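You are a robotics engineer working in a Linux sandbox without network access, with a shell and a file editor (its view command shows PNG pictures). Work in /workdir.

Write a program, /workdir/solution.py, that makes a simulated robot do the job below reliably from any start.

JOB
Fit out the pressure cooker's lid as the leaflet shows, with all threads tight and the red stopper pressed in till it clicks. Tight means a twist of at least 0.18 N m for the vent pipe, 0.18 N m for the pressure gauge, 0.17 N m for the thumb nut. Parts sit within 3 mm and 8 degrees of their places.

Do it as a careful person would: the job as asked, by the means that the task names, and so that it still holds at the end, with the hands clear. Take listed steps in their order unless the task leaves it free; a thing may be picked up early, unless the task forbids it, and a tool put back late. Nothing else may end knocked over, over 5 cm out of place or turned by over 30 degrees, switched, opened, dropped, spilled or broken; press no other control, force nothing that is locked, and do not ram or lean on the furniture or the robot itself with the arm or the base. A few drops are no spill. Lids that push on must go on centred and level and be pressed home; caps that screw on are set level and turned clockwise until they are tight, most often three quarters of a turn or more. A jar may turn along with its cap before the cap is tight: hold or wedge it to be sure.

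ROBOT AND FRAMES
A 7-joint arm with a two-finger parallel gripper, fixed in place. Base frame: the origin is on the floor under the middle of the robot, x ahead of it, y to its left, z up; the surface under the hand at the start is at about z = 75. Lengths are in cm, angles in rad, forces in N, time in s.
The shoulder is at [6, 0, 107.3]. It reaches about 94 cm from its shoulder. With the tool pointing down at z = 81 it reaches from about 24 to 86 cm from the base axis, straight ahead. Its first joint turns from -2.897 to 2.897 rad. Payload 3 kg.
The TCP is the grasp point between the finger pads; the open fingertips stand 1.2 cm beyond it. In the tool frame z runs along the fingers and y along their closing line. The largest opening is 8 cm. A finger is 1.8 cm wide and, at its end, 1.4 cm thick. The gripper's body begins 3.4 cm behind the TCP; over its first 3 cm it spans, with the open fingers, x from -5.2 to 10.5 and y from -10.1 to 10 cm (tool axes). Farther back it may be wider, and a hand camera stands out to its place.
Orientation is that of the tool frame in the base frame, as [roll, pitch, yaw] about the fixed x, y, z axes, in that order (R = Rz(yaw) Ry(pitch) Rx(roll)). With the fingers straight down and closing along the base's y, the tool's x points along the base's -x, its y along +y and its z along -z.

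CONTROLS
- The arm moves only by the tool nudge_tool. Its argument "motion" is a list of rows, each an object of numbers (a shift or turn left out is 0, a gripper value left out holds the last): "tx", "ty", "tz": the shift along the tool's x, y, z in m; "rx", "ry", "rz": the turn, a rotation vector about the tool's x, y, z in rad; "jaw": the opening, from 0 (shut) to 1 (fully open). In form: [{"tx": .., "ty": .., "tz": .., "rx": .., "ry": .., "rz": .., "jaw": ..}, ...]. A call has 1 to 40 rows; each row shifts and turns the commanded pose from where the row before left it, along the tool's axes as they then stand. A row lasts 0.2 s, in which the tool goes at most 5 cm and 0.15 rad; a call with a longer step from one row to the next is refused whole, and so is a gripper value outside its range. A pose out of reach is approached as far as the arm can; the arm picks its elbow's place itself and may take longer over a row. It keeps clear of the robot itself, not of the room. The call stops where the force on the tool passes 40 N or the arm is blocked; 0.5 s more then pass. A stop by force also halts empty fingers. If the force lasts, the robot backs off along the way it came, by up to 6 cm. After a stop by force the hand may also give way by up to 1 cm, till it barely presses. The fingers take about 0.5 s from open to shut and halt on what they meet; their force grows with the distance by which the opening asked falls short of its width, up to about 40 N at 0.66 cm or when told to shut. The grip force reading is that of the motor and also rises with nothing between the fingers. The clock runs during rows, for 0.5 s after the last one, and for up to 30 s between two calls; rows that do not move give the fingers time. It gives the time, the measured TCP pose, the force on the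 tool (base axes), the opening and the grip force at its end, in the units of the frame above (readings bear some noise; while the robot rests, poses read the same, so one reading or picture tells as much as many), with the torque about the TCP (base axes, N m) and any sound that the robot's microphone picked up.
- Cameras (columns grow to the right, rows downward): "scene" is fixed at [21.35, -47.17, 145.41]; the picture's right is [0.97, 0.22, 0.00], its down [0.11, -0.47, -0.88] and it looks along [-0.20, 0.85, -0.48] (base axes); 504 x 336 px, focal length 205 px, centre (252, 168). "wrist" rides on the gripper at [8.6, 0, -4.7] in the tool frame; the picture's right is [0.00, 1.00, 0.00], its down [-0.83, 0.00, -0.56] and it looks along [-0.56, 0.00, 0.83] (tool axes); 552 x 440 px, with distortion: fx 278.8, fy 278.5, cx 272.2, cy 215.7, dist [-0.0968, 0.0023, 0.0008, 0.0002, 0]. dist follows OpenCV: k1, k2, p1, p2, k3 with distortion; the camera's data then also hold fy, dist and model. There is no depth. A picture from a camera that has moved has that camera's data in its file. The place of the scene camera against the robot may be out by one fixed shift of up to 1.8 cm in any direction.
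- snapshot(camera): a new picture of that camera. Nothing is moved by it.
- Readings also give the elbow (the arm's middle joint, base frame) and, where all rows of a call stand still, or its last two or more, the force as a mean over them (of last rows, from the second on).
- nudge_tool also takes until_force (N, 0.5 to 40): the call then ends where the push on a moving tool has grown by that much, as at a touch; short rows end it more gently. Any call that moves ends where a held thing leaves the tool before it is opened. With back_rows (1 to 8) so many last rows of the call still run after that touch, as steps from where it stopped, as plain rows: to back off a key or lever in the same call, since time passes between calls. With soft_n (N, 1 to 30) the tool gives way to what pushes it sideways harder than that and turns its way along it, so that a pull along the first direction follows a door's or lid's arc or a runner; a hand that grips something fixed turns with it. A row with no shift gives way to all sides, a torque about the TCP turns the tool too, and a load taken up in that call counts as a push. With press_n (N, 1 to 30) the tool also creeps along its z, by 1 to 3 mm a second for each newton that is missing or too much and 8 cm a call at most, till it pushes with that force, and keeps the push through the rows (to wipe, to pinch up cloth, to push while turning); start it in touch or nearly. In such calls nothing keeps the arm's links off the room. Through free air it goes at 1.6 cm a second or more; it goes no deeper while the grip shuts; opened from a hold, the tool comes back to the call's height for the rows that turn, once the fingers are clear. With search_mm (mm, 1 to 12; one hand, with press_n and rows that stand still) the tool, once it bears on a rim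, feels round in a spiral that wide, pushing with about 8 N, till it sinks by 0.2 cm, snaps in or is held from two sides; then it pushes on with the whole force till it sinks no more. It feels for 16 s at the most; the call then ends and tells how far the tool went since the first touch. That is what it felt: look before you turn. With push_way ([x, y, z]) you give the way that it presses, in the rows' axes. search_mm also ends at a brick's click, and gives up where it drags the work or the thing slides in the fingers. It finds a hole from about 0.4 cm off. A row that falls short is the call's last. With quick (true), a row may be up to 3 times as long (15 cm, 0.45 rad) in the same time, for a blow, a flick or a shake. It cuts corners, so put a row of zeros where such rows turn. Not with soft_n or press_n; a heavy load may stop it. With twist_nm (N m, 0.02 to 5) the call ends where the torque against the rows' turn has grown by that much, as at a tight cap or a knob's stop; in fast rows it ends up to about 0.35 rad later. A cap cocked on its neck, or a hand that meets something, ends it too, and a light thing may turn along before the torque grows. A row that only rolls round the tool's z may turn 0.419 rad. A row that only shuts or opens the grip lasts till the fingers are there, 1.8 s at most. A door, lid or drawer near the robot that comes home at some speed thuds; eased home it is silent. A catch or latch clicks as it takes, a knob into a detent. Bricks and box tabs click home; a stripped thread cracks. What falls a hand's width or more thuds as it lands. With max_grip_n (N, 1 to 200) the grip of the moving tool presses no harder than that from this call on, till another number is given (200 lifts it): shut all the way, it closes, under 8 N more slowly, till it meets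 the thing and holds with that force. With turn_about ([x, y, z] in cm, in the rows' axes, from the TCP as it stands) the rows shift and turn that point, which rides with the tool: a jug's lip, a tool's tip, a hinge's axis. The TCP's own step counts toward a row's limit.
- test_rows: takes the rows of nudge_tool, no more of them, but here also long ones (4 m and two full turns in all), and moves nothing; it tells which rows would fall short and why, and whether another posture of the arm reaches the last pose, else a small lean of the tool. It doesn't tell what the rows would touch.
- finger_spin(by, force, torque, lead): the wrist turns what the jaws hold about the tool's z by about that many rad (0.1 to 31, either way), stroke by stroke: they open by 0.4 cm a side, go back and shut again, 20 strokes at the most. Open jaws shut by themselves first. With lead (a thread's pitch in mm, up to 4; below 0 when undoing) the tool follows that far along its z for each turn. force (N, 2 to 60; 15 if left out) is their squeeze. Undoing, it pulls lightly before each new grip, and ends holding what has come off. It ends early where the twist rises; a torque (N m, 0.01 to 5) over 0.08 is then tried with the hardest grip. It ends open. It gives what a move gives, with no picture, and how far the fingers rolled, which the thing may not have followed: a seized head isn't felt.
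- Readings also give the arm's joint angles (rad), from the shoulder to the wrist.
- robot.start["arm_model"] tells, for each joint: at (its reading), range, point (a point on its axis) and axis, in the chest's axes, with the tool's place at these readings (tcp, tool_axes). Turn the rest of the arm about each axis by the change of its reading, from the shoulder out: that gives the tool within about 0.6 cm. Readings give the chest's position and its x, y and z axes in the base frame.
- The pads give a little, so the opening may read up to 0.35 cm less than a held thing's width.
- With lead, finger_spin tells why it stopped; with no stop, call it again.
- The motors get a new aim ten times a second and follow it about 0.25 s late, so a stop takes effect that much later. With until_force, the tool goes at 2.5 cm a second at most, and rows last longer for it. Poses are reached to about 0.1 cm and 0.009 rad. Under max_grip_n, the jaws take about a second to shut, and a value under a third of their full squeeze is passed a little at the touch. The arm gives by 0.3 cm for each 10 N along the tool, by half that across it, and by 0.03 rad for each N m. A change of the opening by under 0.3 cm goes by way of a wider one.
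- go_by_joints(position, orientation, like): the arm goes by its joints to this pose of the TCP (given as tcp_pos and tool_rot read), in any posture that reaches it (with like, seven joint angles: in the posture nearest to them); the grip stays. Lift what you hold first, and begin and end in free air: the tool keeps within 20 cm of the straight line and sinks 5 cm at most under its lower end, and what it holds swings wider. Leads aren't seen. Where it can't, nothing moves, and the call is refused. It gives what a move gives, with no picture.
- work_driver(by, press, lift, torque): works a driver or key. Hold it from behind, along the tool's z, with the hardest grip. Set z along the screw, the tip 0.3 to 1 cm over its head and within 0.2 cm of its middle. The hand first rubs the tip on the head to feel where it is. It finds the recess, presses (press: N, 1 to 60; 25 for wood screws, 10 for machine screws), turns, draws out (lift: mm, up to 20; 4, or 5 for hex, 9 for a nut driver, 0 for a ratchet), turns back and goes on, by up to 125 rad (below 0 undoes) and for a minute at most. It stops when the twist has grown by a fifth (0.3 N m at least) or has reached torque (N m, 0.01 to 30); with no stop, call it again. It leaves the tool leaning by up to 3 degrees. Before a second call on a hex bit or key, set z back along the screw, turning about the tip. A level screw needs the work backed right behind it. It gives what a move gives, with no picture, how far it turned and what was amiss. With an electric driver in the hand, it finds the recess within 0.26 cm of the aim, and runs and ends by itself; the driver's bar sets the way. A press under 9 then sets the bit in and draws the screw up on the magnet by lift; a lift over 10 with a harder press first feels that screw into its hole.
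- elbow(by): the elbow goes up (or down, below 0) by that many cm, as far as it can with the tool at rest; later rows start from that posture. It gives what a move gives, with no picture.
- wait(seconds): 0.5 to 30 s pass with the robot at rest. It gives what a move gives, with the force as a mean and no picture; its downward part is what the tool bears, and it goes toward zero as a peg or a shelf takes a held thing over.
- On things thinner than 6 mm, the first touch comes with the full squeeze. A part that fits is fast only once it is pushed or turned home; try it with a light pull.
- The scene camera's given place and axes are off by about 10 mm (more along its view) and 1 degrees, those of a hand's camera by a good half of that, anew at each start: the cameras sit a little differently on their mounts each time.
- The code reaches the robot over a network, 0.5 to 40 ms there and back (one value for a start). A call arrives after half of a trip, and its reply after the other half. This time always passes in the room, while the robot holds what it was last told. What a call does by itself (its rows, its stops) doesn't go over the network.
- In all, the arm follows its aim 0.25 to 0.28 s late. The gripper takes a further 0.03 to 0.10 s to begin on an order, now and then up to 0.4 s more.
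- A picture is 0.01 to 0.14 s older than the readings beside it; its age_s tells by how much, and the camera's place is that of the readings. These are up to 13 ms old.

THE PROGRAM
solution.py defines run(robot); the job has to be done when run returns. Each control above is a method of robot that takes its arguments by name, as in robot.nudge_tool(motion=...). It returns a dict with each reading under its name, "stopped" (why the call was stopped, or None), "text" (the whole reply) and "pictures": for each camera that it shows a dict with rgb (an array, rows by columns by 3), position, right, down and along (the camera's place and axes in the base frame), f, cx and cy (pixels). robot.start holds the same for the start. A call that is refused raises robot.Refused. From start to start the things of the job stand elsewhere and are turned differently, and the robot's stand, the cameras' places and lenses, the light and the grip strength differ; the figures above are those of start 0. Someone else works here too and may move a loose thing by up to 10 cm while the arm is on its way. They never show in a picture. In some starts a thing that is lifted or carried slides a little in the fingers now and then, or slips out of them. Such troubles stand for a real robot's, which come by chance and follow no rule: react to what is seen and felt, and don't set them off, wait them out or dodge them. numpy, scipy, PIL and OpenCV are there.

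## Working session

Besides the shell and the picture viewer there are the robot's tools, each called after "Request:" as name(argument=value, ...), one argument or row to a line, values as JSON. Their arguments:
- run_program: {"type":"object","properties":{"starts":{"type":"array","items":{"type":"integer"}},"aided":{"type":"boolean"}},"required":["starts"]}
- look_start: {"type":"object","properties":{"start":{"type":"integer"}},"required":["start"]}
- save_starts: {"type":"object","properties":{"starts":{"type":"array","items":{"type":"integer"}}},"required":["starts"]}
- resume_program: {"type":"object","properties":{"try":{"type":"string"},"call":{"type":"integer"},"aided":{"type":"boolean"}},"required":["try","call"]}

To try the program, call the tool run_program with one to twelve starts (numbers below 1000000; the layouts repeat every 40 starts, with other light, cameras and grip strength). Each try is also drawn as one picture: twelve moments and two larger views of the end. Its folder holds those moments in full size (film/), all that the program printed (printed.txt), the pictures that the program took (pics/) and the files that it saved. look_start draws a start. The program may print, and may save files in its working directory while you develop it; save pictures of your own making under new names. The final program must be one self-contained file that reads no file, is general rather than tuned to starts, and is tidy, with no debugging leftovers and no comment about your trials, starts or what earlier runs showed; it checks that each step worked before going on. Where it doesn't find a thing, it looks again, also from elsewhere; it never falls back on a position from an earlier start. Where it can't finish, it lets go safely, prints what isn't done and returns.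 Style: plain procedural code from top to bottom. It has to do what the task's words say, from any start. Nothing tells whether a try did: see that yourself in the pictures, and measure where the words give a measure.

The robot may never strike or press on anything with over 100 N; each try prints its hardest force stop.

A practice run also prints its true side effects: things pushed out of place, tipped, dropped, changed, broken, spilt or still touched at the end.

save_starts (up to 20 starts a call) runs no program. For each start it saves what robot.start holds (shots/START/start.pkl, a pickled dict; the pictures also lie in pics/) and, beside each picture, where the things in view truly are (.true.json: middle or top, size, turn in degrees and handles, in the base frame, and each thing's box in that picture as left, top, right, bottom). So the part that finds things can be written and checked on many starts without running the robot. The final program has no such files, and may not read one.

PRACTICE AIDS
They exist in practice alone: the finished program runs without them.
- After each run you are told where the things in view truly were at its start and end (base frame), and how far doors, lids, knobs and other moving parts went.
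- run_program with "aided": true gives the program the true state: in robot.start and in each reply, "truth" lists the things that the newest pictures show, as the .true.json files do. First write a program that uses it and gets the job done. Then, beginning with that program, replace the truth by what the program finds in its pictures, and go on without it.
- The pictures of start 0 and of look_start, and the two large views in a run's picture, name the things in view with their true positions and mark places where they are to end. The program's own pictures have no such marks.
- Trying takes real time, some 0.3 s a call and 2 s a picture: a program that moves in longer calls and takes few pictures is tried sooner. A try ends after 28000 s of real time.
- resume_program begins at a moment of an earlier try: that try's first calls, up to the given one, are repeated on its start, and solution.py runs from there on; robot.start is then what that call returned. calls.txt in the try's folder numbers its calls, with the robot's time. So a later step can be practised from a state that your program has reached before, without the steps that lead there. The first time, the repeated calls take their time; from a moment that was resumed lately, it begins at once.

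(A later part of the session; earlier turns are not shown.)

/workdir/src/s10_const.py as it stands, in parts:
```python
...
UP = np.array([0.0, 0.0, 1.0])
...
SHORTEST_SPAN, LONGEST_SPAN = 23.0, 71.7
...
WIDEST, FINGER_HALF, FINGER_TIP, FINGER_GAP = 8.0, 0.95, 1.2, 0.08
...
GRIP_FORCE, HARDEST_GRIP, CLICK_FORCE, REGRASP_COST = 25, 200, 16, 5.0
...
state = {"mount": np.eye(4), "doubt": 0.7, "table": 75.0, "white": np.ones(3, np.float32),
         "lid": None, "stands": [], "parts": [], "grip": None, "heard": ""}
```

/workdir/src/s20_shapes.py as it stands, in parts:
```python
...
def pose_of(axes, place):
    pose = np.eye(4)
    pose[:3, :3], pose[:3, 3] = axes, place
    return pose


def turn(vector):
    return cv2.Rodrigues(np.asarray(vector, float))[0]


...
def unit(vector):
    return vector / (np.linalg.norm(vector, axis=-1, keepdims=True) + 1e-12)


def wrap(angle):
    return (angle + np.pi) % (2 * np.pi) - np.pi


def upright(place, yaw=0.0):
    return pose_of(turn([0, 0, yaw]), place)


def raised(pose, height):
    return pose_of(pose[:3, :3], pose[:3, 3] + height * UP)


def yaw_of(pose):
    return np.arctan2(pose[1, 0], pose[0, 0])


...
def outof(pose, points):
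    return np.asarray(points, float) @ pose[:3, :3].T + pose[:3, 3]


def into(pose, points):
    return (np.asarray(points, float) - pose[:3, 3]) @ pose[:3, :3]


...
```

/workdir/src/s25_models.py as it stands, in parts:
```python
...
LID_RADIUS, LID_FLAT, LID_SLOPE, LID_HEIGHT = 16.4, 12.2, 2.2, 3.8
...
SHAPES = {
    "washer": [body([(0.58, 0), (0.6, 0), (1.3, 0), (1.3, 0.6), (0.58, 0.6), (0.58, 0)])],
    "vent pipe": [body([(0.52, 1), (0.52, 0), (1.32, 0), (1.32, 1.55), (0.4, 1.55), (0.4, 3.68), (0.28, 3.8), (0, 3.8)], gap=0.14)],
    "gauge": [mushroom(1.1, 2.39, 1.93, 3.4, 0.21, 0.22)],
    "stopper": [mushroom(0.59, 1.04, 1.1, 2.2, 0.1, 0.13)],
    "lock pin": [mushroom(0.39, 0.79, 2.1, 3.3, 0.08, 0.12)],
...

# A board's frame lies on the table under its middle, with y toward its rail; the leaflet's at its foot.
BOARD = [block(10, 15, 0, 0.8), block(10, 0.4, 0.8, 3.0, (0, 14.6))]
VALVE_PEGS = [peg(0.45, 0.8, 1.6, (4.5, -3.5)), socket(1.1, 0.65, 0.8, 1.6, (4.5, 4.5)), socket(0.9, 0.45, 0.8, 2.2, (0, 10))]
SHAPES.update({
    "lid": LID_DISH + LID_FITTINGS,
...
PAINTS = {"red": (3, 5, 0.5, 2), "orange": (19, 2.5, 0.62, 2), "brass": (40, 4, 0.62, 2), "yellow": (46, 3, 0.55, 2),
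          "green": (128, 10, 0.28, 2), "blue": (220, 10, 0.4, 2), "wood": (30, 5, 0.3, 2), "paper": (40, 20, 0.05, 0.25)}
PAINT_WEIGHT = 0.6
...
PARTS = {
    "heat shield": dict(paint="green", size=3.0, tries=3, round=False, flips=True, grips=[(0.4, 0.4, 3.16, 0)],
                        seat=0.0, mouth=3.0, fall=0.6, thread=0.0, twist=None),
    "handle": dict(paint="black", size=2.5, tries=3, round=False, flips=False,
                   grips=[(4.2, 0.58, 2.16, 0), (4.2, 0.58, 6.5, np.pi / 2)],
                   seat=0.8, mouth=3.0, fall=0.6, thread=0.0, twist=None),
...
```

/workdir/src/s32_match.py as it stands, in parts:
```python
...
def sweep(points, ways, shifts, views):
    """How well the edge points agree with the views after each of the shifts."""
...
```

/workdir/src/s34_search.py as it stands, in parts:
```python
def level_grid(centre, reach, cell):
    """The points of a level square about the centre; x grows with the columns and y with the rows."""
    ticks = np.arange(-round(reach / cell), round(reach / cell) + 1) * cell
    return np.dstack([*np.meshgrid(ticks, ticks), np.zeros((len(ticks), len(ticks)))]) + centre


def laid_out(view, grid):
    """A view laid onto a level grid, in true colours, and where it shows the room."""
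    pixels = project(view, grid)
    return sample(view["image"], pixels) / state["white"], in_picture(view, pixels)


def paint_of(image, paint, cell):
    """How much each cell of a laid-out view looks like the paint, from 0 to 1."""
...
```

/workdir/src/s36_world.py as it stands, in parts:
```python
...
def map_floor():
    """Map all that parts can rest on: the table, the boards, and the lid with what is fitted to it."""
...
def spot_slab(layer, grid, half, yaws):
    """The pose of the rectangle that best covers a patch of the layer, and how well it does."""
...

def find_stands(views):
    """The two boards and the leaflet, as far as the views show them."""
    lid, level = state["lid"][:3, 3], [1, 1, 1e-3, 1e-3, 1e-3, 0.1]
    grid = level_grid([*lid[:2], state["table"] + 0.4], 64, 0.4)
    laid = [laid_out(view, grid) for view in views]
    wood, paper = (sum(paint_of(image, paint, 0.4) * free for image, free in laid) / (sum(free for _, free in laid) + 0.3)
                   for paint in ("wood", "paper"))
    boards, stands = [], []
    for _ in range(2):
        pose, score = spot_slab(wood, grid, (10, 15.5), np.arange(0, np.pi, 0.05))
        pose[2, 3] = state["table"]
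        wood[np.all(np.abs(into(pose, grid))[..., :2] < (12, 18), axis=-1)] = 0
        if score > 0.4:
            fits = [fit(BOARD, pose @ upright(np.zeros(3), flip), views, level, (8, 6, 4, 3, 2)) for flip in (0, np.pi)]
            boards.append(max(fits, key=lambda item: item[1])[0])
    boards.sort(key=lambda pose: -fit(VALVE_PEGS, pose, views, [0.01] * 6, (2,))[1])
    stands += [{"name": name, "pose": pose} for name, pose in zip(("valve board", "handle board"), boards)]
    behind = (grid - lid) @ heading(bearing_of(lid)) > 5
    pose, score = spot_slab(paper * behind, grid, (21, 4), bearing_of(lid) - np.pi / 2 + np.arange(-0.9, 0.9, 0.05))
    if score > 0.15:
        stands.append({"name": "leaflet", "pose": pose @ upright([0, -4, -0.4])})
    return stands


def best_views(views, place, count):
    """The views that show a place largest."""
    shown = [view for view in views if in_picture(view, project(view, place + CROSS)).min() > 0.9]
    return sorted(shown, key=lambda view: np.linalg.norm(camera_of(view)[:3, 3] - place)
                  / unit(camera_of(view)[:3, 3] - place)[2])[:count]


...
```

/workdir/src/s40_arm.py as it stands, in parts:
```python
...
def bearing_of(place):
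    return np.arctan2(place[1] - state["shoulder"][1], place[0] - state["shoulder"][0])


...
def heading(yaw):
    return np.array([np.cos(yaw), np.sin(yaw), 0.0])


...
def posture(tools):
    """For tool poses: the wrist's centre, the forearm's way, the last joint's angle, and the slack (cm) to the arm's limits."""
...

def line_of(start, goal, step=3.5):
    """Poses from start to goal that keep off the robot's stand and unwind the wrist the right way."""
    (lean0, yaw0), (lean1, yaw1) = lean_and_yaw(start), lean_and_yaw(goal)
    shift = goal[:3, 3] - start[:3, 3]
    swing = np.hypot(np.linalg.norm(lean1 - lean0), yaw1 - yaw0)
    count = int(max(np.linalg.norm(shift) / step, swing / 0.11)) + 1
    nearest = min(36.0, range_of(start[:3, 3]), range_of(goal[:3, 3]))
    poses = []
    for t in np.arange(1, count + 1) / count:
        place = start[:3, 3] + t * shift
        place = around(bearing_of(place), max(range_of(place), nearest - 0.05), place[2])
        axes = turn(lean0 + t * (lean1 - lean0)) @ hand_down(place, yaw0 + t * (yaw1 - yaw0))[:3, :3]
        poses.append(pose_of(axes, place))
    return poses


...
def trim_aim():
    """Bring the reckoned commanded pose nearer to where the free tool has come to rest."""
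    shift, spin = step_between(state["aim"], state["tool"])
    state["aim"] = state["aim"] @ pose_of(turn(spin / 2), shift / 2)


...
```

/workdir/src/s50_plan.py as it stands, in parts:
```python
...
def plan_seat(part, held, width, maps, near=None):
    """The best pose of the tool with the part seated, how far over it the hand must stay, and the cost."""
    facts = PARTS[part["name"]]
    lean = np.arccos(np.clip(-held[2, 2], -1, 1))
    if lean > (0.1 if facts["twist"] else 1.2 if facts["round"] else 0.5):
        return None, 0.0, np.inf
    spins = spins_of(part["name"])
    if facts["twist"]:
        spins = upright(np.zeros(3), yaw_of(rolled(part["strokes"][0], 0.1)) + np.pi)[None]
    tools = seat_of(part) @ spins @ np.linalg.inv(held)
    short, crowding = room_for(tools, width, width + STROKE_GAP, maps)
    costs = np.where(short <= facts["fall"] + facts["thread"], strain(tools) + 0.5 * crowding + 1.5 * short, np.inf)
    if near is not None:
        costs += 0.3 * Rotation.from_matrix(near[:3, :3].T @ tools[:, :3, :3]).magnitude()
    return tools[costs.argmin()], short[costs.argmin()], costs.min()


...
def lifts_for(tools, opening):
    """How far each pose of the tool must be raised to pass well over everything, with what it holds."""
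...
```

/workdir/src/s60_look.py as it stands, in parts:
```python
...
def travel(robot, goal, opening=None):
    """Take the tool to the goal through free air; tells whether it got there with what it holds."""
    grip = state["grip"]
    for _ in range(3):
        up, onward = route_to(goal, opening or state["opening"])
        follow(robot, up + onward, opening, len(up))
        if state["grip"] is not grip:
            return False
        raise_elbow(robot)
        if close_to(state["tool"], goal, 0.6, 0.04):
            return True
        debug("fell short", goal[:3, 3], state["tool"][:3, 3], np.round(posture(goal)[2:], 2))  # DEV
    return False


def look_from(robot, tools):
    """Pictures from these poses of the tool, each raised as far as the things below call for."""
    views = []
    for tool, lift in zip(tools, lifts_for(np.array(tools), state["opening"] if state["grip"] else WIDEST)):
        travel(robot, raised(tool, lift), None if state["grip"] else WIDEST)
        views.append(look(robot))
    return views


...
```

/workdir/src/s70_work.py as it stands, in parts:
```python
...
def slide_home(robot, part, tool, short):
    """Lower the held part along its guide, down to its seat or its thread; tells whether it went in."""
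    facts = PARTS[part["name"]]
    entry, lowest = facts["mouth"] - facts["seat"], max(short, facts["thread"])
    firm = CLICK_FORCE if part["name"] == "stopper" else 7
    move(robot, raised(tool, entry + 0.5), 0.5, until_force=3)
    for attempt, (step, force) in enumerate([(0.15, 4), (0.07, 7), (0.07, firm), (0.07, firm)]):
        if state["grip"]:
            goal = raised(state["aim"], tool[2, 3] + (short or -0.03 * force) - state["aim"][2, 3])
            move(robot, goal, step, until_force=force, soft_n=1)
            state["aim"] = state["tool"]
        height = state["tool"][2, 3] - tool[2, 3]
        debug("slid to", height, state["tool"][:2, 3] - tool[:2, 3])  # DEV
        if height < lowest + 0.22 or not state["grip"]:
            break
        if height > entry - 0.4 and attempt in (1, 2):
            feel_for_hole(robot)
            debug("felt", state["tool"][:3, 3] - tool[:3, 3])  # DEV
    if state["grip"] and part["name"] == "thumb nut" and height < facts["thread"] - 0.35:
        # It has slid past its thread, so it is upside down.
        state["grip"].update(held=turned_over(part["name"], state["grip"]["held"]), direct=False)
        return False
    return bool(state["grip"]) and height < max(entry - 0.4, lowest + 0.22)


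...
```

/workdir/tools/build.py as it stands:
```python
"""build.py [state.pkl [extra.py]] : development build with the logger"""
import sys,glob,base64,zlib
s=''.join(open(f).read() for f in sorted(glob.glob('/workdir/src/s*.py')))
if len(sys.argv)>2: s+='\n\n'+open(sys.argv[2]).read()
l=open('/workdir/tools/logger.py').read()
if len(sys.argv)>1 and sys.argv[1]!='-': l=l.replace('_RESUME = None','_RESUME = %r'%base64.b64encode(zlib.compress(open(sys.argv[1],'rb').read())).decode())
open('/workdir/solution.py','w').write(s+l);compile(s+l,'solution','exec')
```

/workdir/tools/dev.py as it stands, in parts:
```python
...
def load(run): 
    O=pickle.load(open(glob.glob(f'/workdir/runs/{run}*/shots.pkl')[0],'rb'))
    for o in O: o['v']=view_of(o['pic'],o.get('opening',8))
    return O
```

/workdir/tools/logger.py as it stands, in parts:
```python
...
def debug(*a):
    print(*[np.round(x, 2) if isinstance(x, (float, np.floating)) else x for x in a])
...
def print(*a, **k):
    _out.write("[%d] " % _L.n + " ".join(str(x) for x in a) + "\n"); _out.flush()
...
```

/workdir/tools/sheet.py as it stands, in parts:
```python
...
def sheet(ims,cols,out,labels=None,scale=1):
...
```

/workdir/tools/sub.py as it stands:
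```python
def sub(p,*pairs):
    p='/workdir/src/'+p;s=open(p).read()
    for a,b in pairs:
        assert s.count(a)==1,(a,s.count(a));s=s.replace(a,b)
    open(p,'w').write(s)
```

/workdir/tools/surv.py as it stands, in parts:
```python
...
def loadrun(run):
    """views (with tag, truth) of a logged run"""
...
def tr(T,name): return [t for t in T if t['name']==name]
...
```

View /workdir/v/g23.png

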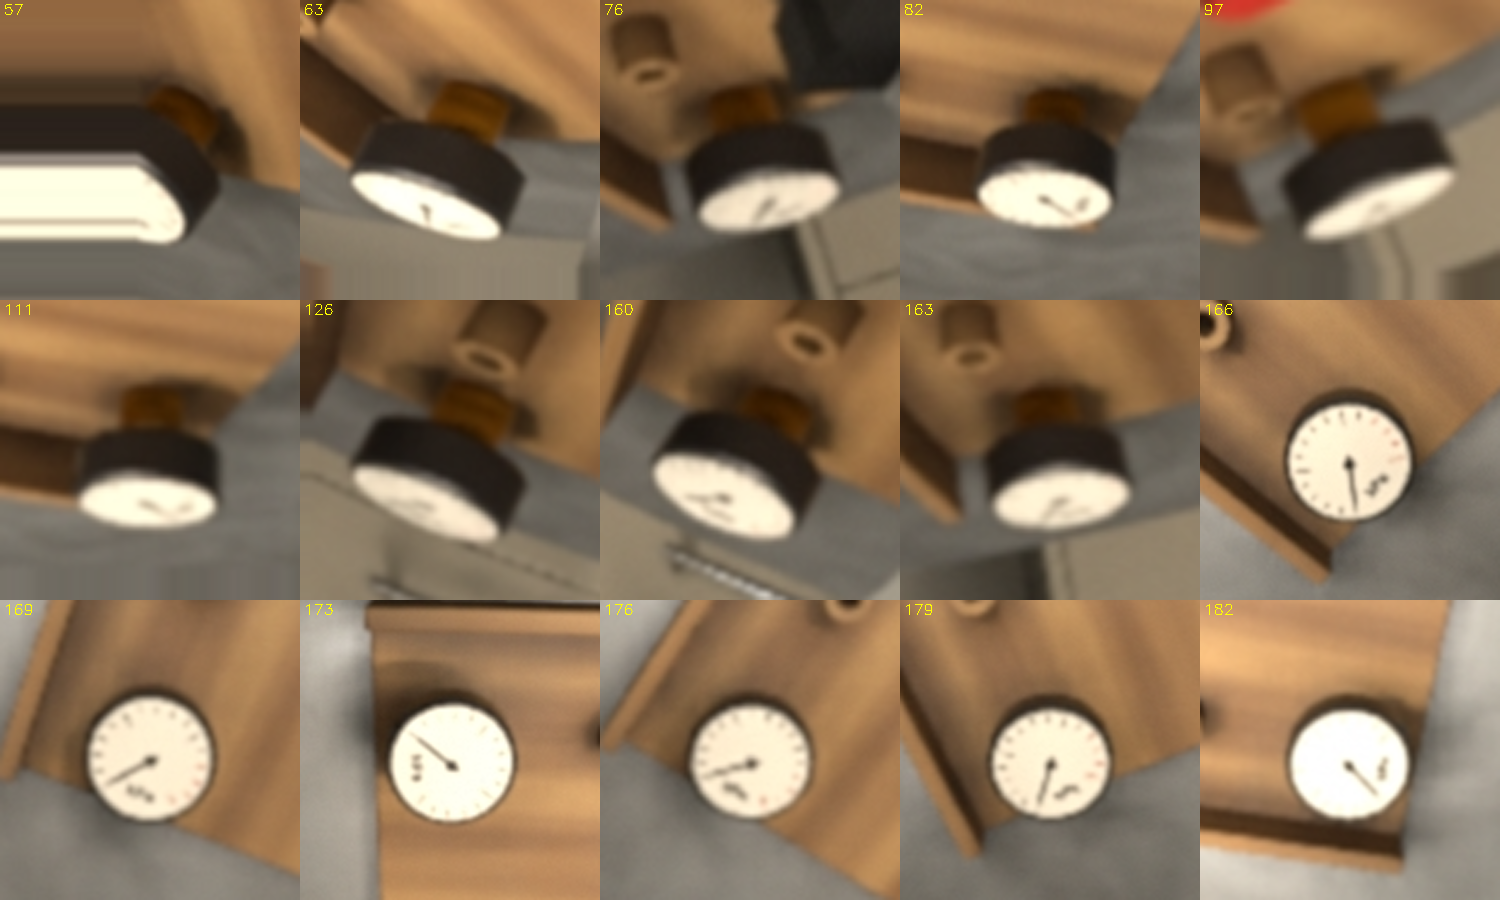

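```bash
cd /workdir && export OMP_NUM_THREADS=1 OPENBLAS_NUM_THREADS=1 && for d in runs/022_*; do [ -d data/$(basename $d) ] || cp -r $d data/; done; du -sh data; cat > /tmp/a.py <<'EOF'
exec(open('/workdir/tools/surv.py').read())
for d in sorted(glob.glob('/workdir/data/0[12][1267]_start*')):
    f=sorted(glob.glob(d+'/state_*.pkl'))
    if not f: continue
    s=pickle.load(open(f[0],'rb'))
    tt=[t for l in open(d+'/log.jsonl') for t in (json.loads(l).get('truth') or []) if 'leaflet' in t['name']]
    lf=[x for x in s['stands'] if x['name']=='leaflet']
    t=tt[0];lid=s['lid'][:3,3]
    state.update(s)
    P=upright([*t['centre'][:2],75],np.radians(t['yaw']))
    b=bearing_of(lid)
    print(d[-12:],'true rel lid',np.round(into(upright(lid,b),t['centre'])[:2],0),round(np.degrees(wrap(yaw_of(P)-b+np.pi/2))),'| found',[(np.round(into(P,x['pose'][:3,3])[:2],1),round(np.degrees(wrap(yaw_of(x['pose'])-yaw_of(P))))) for x in lf],len(s['stands']),t['size'],t.get('tilt'))
EOF
python /tmp/a.py
```

```text
1.7G	data
/016_start20 true rel lid [31. 12.] -3 | found [(array([-0.4, -9.8]), 0)] 3 [42.0, 19.3, 26.5] 0
/016_start30 true rel lid [36. -5.] -11 | found [(array([-0.2, -9.8]), 0)] 3 [42.0, 19.3, 26.5] 0
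/016_start34 true rel lid [37.  2.] -6 | found [(array([-0.1, -9.7]), 0)] 3 [42.0, 19.3, 26.5] 0
a/016_start5 true rel lid [36. -4.] -15 | found [(array([ 0.3, -9.8]), 1)] 3 [42.0, 19.3, 26.5] 0
a/016_start8 true rel lid [37.  3.] -12 | found [(array([ 0.1, -9.5]), 1)] 3 [42.0, 19.3, 26.5] 0
a/016_start9 true rel lid [36.  8.] 0 | found [(array([-0.3, -9.8]), 0)] 3 [42.0, 19.3, 26.5] 0
a/017_start1 true rel lid [ 36. -15.] -3 | found [(array([-0.2, -9.6]), 0)] 3 [42.0, 19.3, 26.5] 0
/017_start13 true rel lid [30. 15.] 14 | found [(array([ 0.1, -9.3]), 1)] 3 [42.0, 19.3, 26.5] 0
/017_start15 true rel lid [36.  7.] 10 | found [(array([-0. , -9.5]), 1)] 3 [42.0, 19.3, 26.5] 0
/017_start27 true rel lid [35.  5.] 22 | found [(array([ 0. , -9.6]), 1)] 3 [42.0, 19.3, 26.5] 0
/017_start33 true rel lid [ 32. -14.] -15 | found [(array([-0.2, -9.4]), 1)] 3 [42.0, 19.3, 26.5] 0
/017_start34 true rel lid [37.  2.] -6 | found [(array([-0.1, -9.7]), 0)] 3 [42.0, 19.3, 26.5] 0
/017_start35 true rel lid [32. -8.] 6 | found [(array([-0.1, -9.7]), -1)] 3 [42.0, 19.3, 26.5] 0
/017_start38 true rel lid [36. -2.] 8 | found [(array([-0.2, -9.8]), 0)] 3 [42.0, 19.3, 26.5] 0
/017_start39 true rel lid [36.  2.] 6 | found [(array([-0.4, -9.6]), -1)] 3 [42.0, 19.3, 26.5] 0
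a/017_start7 true rel lid [36. -2.] -24 | found [(array([-0.2, -9.8]), 1)] 3 [42.0, 19.3, 26.5] 0
a/021_start0 true rel lid [33. 12.] 5 | found [(array([ 0.2, -9.5]), 1)] 3 [42.0, 19.3, 26.5] 0
/021_start11 true rel lid [35.  3.] 7 | found [(array([-0.1, -9.5]), -1)] 3 [42.0, 19.3, 26.5] 0
/021_start12 true rel lid [36. -7.] -17 | found [(array([ 0. , -9.7]), 0)] 3 [42.0, 19.3, 26.5] 0
/021_start14 true rel lid [35. -7.] 6 | found [(array([-0.1, -9.4]), 0)] 3 [42.0, 19.3, 26.5] 0
/021_start16 true rel lid [37.  0.] -10 | found [(array([-0. , -9.4]), 2)] 3 [42.0, 19.3, 26.5] 0
/021_start17 true rel lid [32. 12.] -6 | found [(array([ 0.2, -9.7]), 0)] 3 [42.0, 19.3, 26.5] 0
a/021_start2 true rel lid [35. 12.] 17 | found [(array([-0. , -9.7]), 0)] 3 [42.0, 19.3, 26.5] 0
/021_start25 true rel lid [35. -1.] 1 | found [(array([-0.6, -9.6]), -1)] 3 [42.0, 19.3, 26.5] 0
/021_start28 true rel lid [35. -4.] -4 | found [(array([-0.4, -9.7]), 1)] 3 [42.0, 19.3, 26.5] 0
a/021_start3 true rel lid [32. -6.] -19 | found [(array([-0.2, -9.5]), -1)] 3 [42.0, 19.3, 26.5] 0
a/021_start4 true rel lid [34.  8.] -13 | found [(array([-0.3, -9.5]), 2)] 3 [42.0, 19.3, 26.5] 0
a/021_start6 true rel lid [35. 15.] 17 | found [(array([-0.2, -9.6]), 0)] 3 [42.0, 19.3, 26.5] 0
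/022_start18 true rel lid [36.  1.] -5 | found [(array([ 0.1, -9.6]), 0)] 3 [42.0, 19.3, 26.5] 0
/022_start19 true rel lid [40. -1.] 4 | found [(array([ 0. , -9.4]), -1)] 3 [42.0, 19.3, 26.5] 0
/022_start21 true rel lid [34. 14.] 11 | found [(array([ 0.1, -9.6]), 0)] 3 [42.0, 19.3, 26.5] 0
/022_start22 true rel lid [33.  5.] 3 | found [(array([-0.1, -9.7]), 0)] 3 [42.0, 19.3, 26.5] 0
/022_start23 true rel lid [37. -5.] 16 | found [(array([-73.1, -11.6]), -16)] 3 [42.0, 19.3, 26.5] 0
/022_start24 true rel lid [31. -4.] -1 | found [(array([-0.1, -9.6]), -1)] 3 [42.0, 19.3, 26.5] 0
/022_start26 true rel lid [33.  8.] 11 | found [(array([-0.4, -9.8]), 1)] 3 [42.0, 19.3, 26.5] 0
/022_start29 true rel lid [37.  9.] -3 | found [(array([-0.2, -9.6]), 0)] 3 [42.0, 19.3, 26.5] 0
/022_start31 true rel lid [38.  5.] 22 | found [(array([-0.4, -9.8]), -2)] 3 [42.0, 19.3, 26.5] 0
/022_start32 true rel lid [35.  6.] 2 | found [(array([-0. , -9.9]), 1)] 3 [42.0, 19.3, 26.5] 0
/022_start36 true rel lid [39. -4.] -8 | found [(array([ 0.1, -9.8]), -1)] 3 [42.0, 19.3, 26.5] 0
/022_start37 true rel lid [37. -1.] 11 | found [(array([-0.2, -9.7]), 0)] 3 [42.0, 19.3, 26.5] 0
```

```bash
cd /workdir && export OMP_NUM_THREADS=1 OPENBLAS_NUM_THREADS=1 && cat > /tmp/a.py <<'EOF'
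exec(open('/workdir/tools/surv.py').read())
ims=[]
for d in ['022_start23','022_start31','017_start13']:
    d='/workdir/data/'+d
    V,T,arm=loadrun(d)
    state.update(pickle.load(open(sorted(glob.glob(d+'/state_*.pkl'))[0],'rb')));map_floor()
    views=V[7:18]
    lid=state['lid'][:3,3]
    grid = level_grid([*lid[:2], state["table"] + 0.4], 64, 0.4)
    laid = [laid_out(view, grid) for view in views]
    wood, paper = (sum(paint_of(image, paint, 0.4) * free for image, free in laid) / (sum(free for _, free in laid) + 0.3) for paint in ("wood", "paper"))
    mean=sum(i*f[...,None] for i,f in laid)/(sum(f for _,f in laid)[...,None]+1e-3)
    ims+=[mean.clip(0,255).astype(np.uint8)[::-1],(paper*255).astype(np.uint8)[::-1],cv2.resize(views[5]['rgb'],(321,256)),cv2.resize(views[6]['rgb'],(321,256))]
sheet(ims,4,'/workdir/v/lf.png',scale=1.2)
EOF
python /tmp/a.py
```

```text
(no output)
```

View /workdir/v/lf.png

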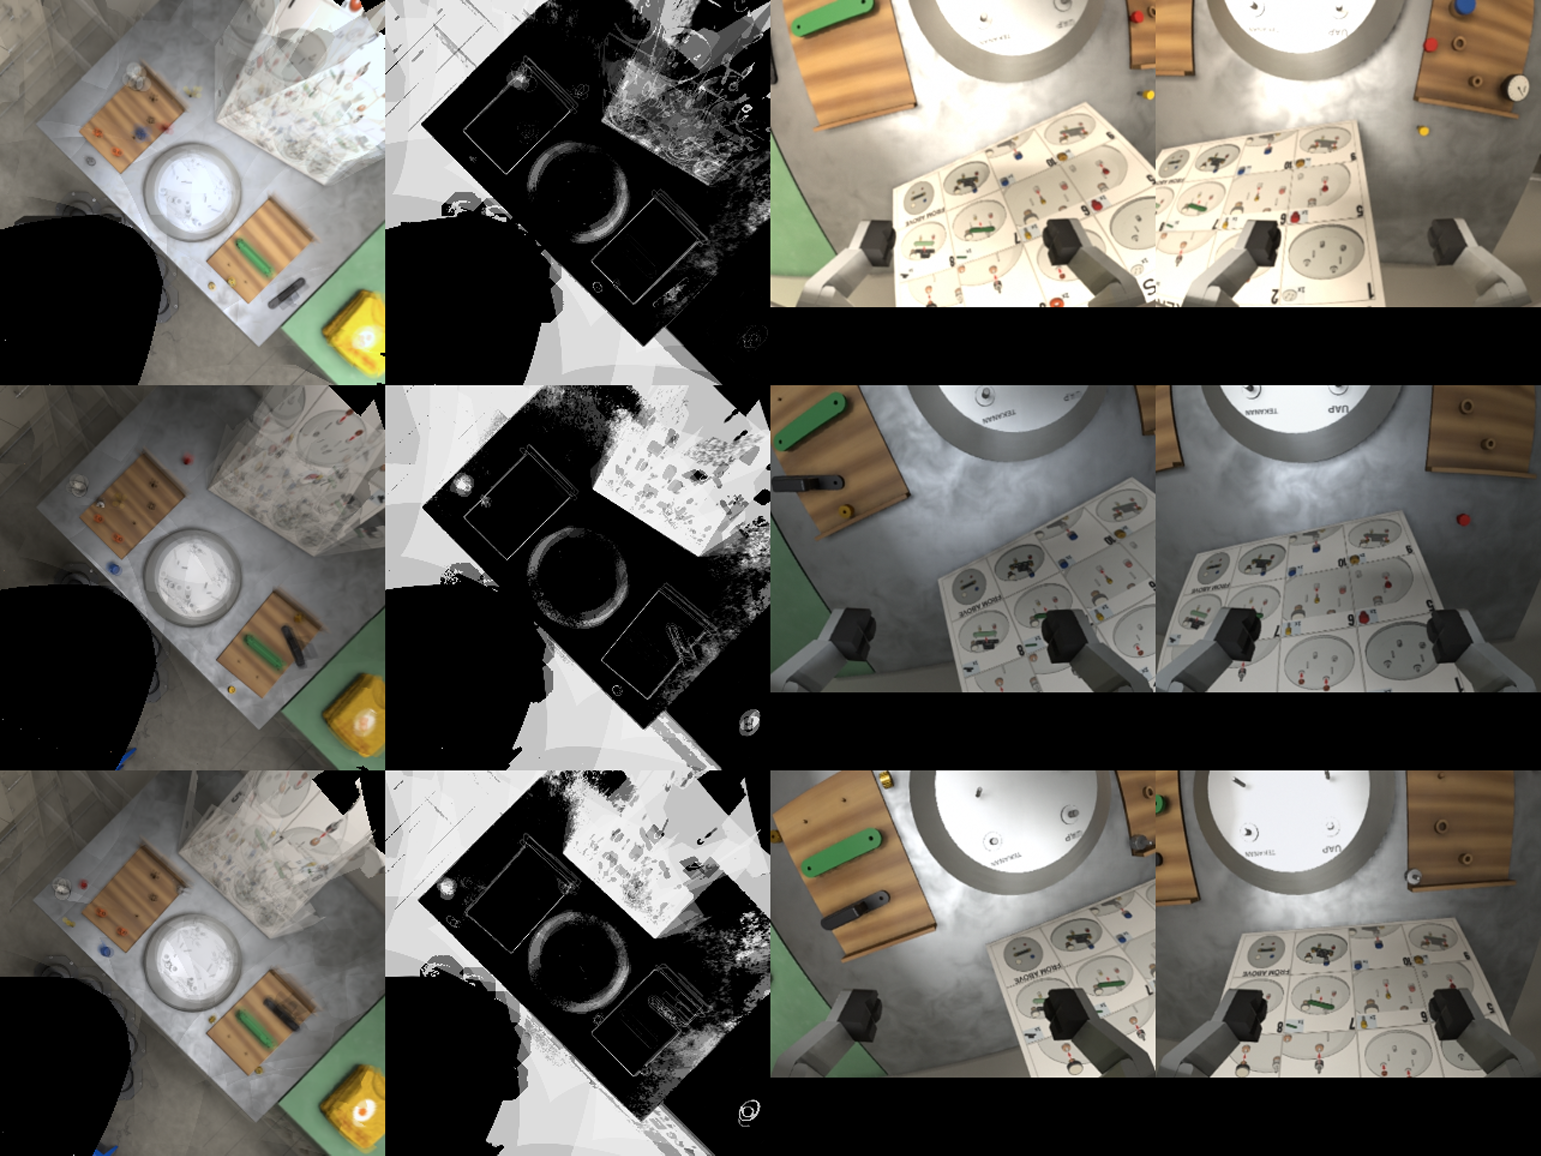

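```bash
cd /workdir && export OMP_NUM_THREADS=1 OPENBLAS_NUM_THREADS=1 && cat > /tmp/e.py <<'EOF'
exec(open('tools/sub.py').read())
sub('s36_world.py',
('''def find_stands(views):
    """The two boards and the leaflet, as far as the views show them."""
    lid, level = state["lid"][:3, 3], [1, 1, 1e-3, 1e-3, 1e-3, 0.1]
    grid = level_grid([*lid[:2], state["table"] + 0.4], 64, 0.4)
    laid = [laid_out(view, grid) for view in views]
    wood, paper = (sum(paint_of(image, paint, 0.4) * free for image, free in laid) / (sum(free for _, free in laid) + 0.3)
                   for paint in ("wood", "paper"))
''','''def spot_leaflet(views):
    """The pose of the leaflet behind the lid, from its foot and then its sides, and how well those agree with the views."""
    lid, steps = state["lid"][:3, 3] - LID_HEIGHT * UP, np.linspace(0, 1, 16)[:, None]
    left, right, slant = np.array(LEAFLET_EDGES, float)
    foot, sides = left + steps * (right - left), np.vstack([left + steps * slant, right + steps * slant])
    spots = np.array([(x, y, 0) for x in np.arange(-30, 31, 5) for y in np.arange(16, 44, 0.3)])
    views, lines = best_views(views, lid + 24 * heading(bearing_of(lid)), 6) or views, []
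    for yaw in bearing_of(lid) - np.pi / 2 + np.arange(-0.8, 0.8, 0.025):
        axes = turn([0, 0, yaw])
        scores = sweep(foot @ axes.T, axes[:, 0], lid + spots @ axes.T, views)
        lines.append((upright(lid + axes @ spots[scores.argmax()], yaw), scores.max()))
    found = []
    for pose, along_foot in sorted(lines, key=lambda item: -item[1])[:12]:
        shifts = np.outer(np.arange(-15, 15, 0.2), pose[:3, 0])
        scores = sweep(outof(pose, sides), pose[:3, :3] @ unit(slant), shifts, views)
        found.append((pose_of(pose[:3, :3], pose[:3, 3] + shifts[scores.argmax()]), (along_foot + scores.max()) / 2))
    return max(found, key=lambda item: item[1])


def find_stands(views):
    """The two boards and the leaflet, as far as the views show them."""
    level = [1, 1, 1e-3, 1e-3, 1e-3, 0.1]
    grid = level_grid([*state["lid"][:2, 3], state["table"] + 0.4], 64, 0.4)
    laid = [laid_out(view, grid) for view in views]
    wood = sum(paint_of(image, "wood", 0.4) * free for image, free in laid) / (sum(free for _, free in laid) + 0.3)
'''),
('''    behind = (grid - lid) @ heading(bearing_of(lid)) > 5
    pose, score = spot_slab(paper * behind, grid, (21, 4), bearing_of(lid) - np.pi / 2 + np.arange(-0.9, 0.9, 0.05))
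    if score > 0.15:
        stands.append({"name": "leaflet", "pose": pose @ upright([0, -4, -0.4])})
    return stands
''','''    pose, score = spot_leaflet(views)
    debug("leaflet", score, pose[:2, 3], np.degrees(yaw_of(pose)))  # DEV
    return stands + [{"name": "leaflet", "pose": pose}] if score > 0.15 else stands
'''))
sub('s25_models.py',
(''', "wood": (30, 5, 0.3, 2), "paper": (40, 20, 0.05, 0.25)}''',''', "wood": (30, 5, 0.3, 2)}'''),
('''SHAPES.update({''','''LEAFLET_EDGES = [(-21, 0, 0.1), (21, 0, 0.1), (0, 13.5, 26.4)]
SHAPES.update({'''),
('''# A board's frame lies on the table under its middle, with y toward its rail; the leaflet's at its foot.''',
'''# A board's frame lies on the table under its middle, with y toward its rail. The leaflet's lies in the middle
# of its foot; its edges are given by the foot's two ends and the slant of its sides.'''))
EOF
python /tmp/e.py && cat > /tmp/a.py <<'EOF'
exec(open('/workdir/tools/surv.py').read())
for d in sorted(glob.glob('/workdir/data/0[12][1267]_start*'))[int(sys.argv[1])::2]:
    f=sorted(glob.glob(d+'/state_*.pkl'))
    if not f: continue
    V,T,arm=loadrun(d)
    state.update(pickle.load(open(f[0],'rb')))
    t=tr(T,'cooker lid leaflet')[0]
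    P=upright([*t['centre'][:2],75],np.radians(t['yaw']))
    t0=time.time();pose,s=spot_leaflet(V[7:18])
    print(d[-12:],round(s,2),np.round(into(P,pose[:3,3])[:2]+[0,9.65],1),round(np.degrees(wrap(yaw_of(pose)-yaw_of(P)))),round(time.time()-t0,1),flush=True)
EOF
(python /tmp/a.py 0 > /tmp/o0 & python /tmp/a.py 1 > /tmp/o1; wait); paste /tmp/o0 /tmp/o1
```

```text
/016_start20 0.54 [0.  0.2] 0 0.8	/016_start30 0.53 [-0.3  0.2] -2 1.0
/016_start34 0.57 [-0.1  0.5] 0 0.9	a/016_start5 0.54 [-0.1  0.2] 0 0.9
a/016_start8 0.56 [-0.1  0.5] 1 1.0	a/016_start9 0.58 [-0.1  0.5] 0 0.9
a/017_start1 0.56 [0.  0.4] 0 1.0	/017_start13 0.53 [-0.2  0.5] -1 0.9
/017_start15 0.55 [0.1 0.3] 1 0.9	/017_start27 0.54 [-0.   0.3] 1 1.0
/017_start33 0.53 [0.1 0.1] 1 0.9	/017_start34 0.58 [0.1 0.5] 0 0.8
/017_start35 0.59 [-0.1  0.2] -1 0.6	/017_start38 0.55 [0.  0.4] 0 0.8
/017_start39 0.51 [0.  0.3] 1 0.9	a/017_start7 0.51 [0.2 0.5] 1 0.8
a/021_start0 0.59 [-0.1  0.3] -1 0.9	/021_start11 0.53 [0.  0.4] 1 0.9
/021_start12 0.54 [-0.   0.2] 0 0.8	/021_start14 0.56 [-0.2  0.3] 0 0.8
/021_start16 0.57 [0.  0.2] 0 0.9	/021_start17 0.52 [0.  0.3] 0 0.9
a/021_start2 0.56 [0.1 0.2] 0 1.2	/021_start25 0.55 [0.1 0.3] 0 1.2
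/021_start28 0.57 [-0.   0.3] 0 0.9	a/021_start3 0.48 [-0.1  0.1] -1 0.9
a/021_start4 0.49 [-0.1  0.4] 0 0.9	a/021_start6 0.54 [-0.2  0.4] 0 1.0
/022_start18 0.54 [-0.1  0.3] 0 1.1	/022_start19 0.53 [0.2 0.2] 1 1.3
/022_start21 0.53 [-0.   0.4] 0 1.0	/022_start22 0.57 [-0.2  0.4] 0 0.9
/022_start23 0.53 [-0.2  0.3] -1 1.2	/022_start24 0.5 [-0.3  0.3] -1 1.0
/022_start26 0.55 [0.  0.3] 1 1.1	/022_start29 0.53 [-0.   0.1] 0 1.2
/022_start31 0.54 [-0.1  0.2] 0 1.1	/022_start32 0.56 [0.  0.2] 1 1.2
/022_start36 0.52 [-0.2  0.3] -1 1.3	/022_start37 0.57 [0.1 0.5] 0 1.0
```

```bash
cd /workdir && export OMP_NUM_THREADS=1 OPENBLAS_NUM_THREADS=1 && cat > /tmp/e.py <<'EOF'
exec(open('tools/sub.py').read())
sub('s36_world.py',('if score > 0.15 else stands','if score > 0.25 else stands'))
sub('s40_arm.py',('''def line_of(start''','''def within_reach(tool):
    """The same pose, drawn toward the shoulder as far as the arm's length calls for."""
    wrist = posture(tool)[0] - state["shoulder"]
    excess = max(np.linalg.norm(wrist) - LONGEST_SPAN, 0)
    return pose_of(tool[:3, :3], tool[:3, 3] - 1.2 * excess * unit(wrist * [1, 1, 0]))


def line_of(start'''))
sub('s60_look.py',('''    views = []
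    for tool, lift in zip(tools, lifts_for(np.array(tools), state["opening"] if state["grip"] else WIDEST)):
        travel(robot, raised(tool, lift), None if state["grip"] else WIDEST)
''','''    views, tools = [], np.array([within_reach(tool) for tool in tools])
    for tool, lift in zip(tools, lifts_for(tools, state["opening"] if state["grip"] else WIDEST)):
        travel(robot, within_reach(raised(tool, lift)), None if state["grip"] else WIDEST)
'''),
('''np.round(posture(goal)[2:], 2))  # DEV
''','''np.round(posture(goal)[2:], 2))  # DEV
        trim_aim()
'''))
sub('s50_plan.py',('''    return tools[costs.argmin()], short[costs.argmin()], costs.min()
''','''    if facts["fall"]:
        short = short + FINGER_GAP * (short > 0) * 1.5
    return tools[costs.argmin()], short[costs.argmin()], costs.min()
'''))
EOF
python /tmp/e.py; grep -h "lined up" data/02[12]_*/notes.txt data/017*/notes.txt | awk '{print $NF}' | sort | uniq -c | sort -k2 -n | awk '{printf "%s:%s ",$2,$1}'; echo; python - <<'EOF'
import glob,re,collections
D=collections.defaultdict(list)
for f in glob.glob('/workdir/data/0[12][127]_*/notes.txt'):
    cur=None;sh=None
    for l in open(f):
        if '=====' in l: cur=l.split('===== ')[1].split(' t ')[0]
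        if 'lined up' in l: sh=float(l.split()[-1])
        if 'slid to' in l and sh is not None: D[cur].append((sh,float(l.split()[3])));sh=None
import numpy as np
for k,v in D.items():
    v=np.array(v);print(k,len(v),'short',np.percentile(v[:,0],[0,25,50,75,100]),'slid-short',np.percentile(v[:,1]-v[:,0],[0,25,50,75,100]).round(2))
EOF
cat > /tmp/a.py <<'EOF'
exec(open('/workdir/tools/surv.py').read())
E=[]
for d in sorted(glob.glob('/workdir/data/0[12][1267]_start*')):
    f=sorted(glob.glob(d+'/state_*.pkl'))
    if not f: continue
    s=pickle.load(open(f[0],'rb'))
    TT=[t for l in open(d+'/log.jsonl') for t in (json.loads(l).get('truth') or []) if 'board' in t['name']]
    for x in s['stands'][:2]:
        t=[t for t in TT if t['name']==x['name']][0]
        E.append([np.hypot(*(x['pose'][:2,3]-t['centre'][:2])),abs(np.degrees(wrap(yaw_of(x['pose'])-np.radians(t['yaw']))))])
print('boards',np.max(E,0),len(E))
EOF
python /tmp/a.py
```

```text
0.0:183 0.01:11 0.02:17 0.03:13 0.04:12 0.05:5 0.06:15 0.07:12 0.08:10 0.09:8 0.1:4 0.11:8 0.12:12 0.13:11 0.14:4 0.15:4 0.16:4 0.17:3 0.18:2 0.19:7 0.2:3 0.21:1 0.22:4 0.23:3 0.24:1 0.25:2 0.26:1 0.27:1 0.29:1 0.3:1 0.35:1 0.36:1 
washer 68 short [0.    0.055 0.085 0.13  0.27 ] slid-short [-0.07  0.02  0.05  0.12  1.56]
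vent pipe 34 short [0.   0.   0.   0.02 0.11] slid-short [0.42 0.5  0.52 0.57 1.  ]
gauge 33 short [0. 0. 0. 0. 0.] slid-short [0.48 0.55 0.58 0.66 1.15]
stopper 33 short [0.   0.   0.03 0.06 0.22] slid-short [-0.02  0.04  0.1   0.73  0.92]
lock pin 33 short [0.   0.06 0.12 0.18 0.35] slid-short [-0.07  0.01  0.07  0.3   1.75]
heat shield 33 short [0.   0.   0.09 0.23 0.36] slid-short [-0.05  0.02  0.05  0.09  2.92]
handle 33 short [0. 0. 0. 0. 0.] slid-short [-0.04  0.    0.03  0.07  2.25]
thumb nut 66 short [0.   0.   0.02 0.05 0.16] slid-short [0.01 0.58 0.63 1.2  1.36]
weight 32 short [0. 0. 0. 0. 0.] slid-short [-0.06  0.01  0.03  0.05  1.58]
boards [0.188 0.66 ] 80
```

```bash
cd /workdir && cat > /tmp/e.py <<'EOF'
exec(open('tools/sub.py').read())
sub('s50_plan.py',('''    if facts["fall"]:
        short = short + FINGER_GAP * (short > 0) * 1.5
''',''))
sub('s70_work.py',('''    facts = PARTS[part["name"]]
    entry, lowest = facts["mouth"] - facts["seat"], max(short, facts["thread"])
    firm = CLICK_FORCE if part["name"] == "stopper" else 7
''','''    facts, snaps = PARTS[part["name"]], part["name"] == "stopper"
    if short and facts["fall"] and not snaps:
        # It settles by its own weight, so the fingers can open well clear of the lid.
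        short += 0.1
    entry, lowest, firm = facts["mouth"] - facts["seat"], max(short, facts["thread"]), CLICK_FORCE if snaps else 7
'''))
EOF
python /tmp/e.py && python tools/build.py
```

```text
(no output)
```

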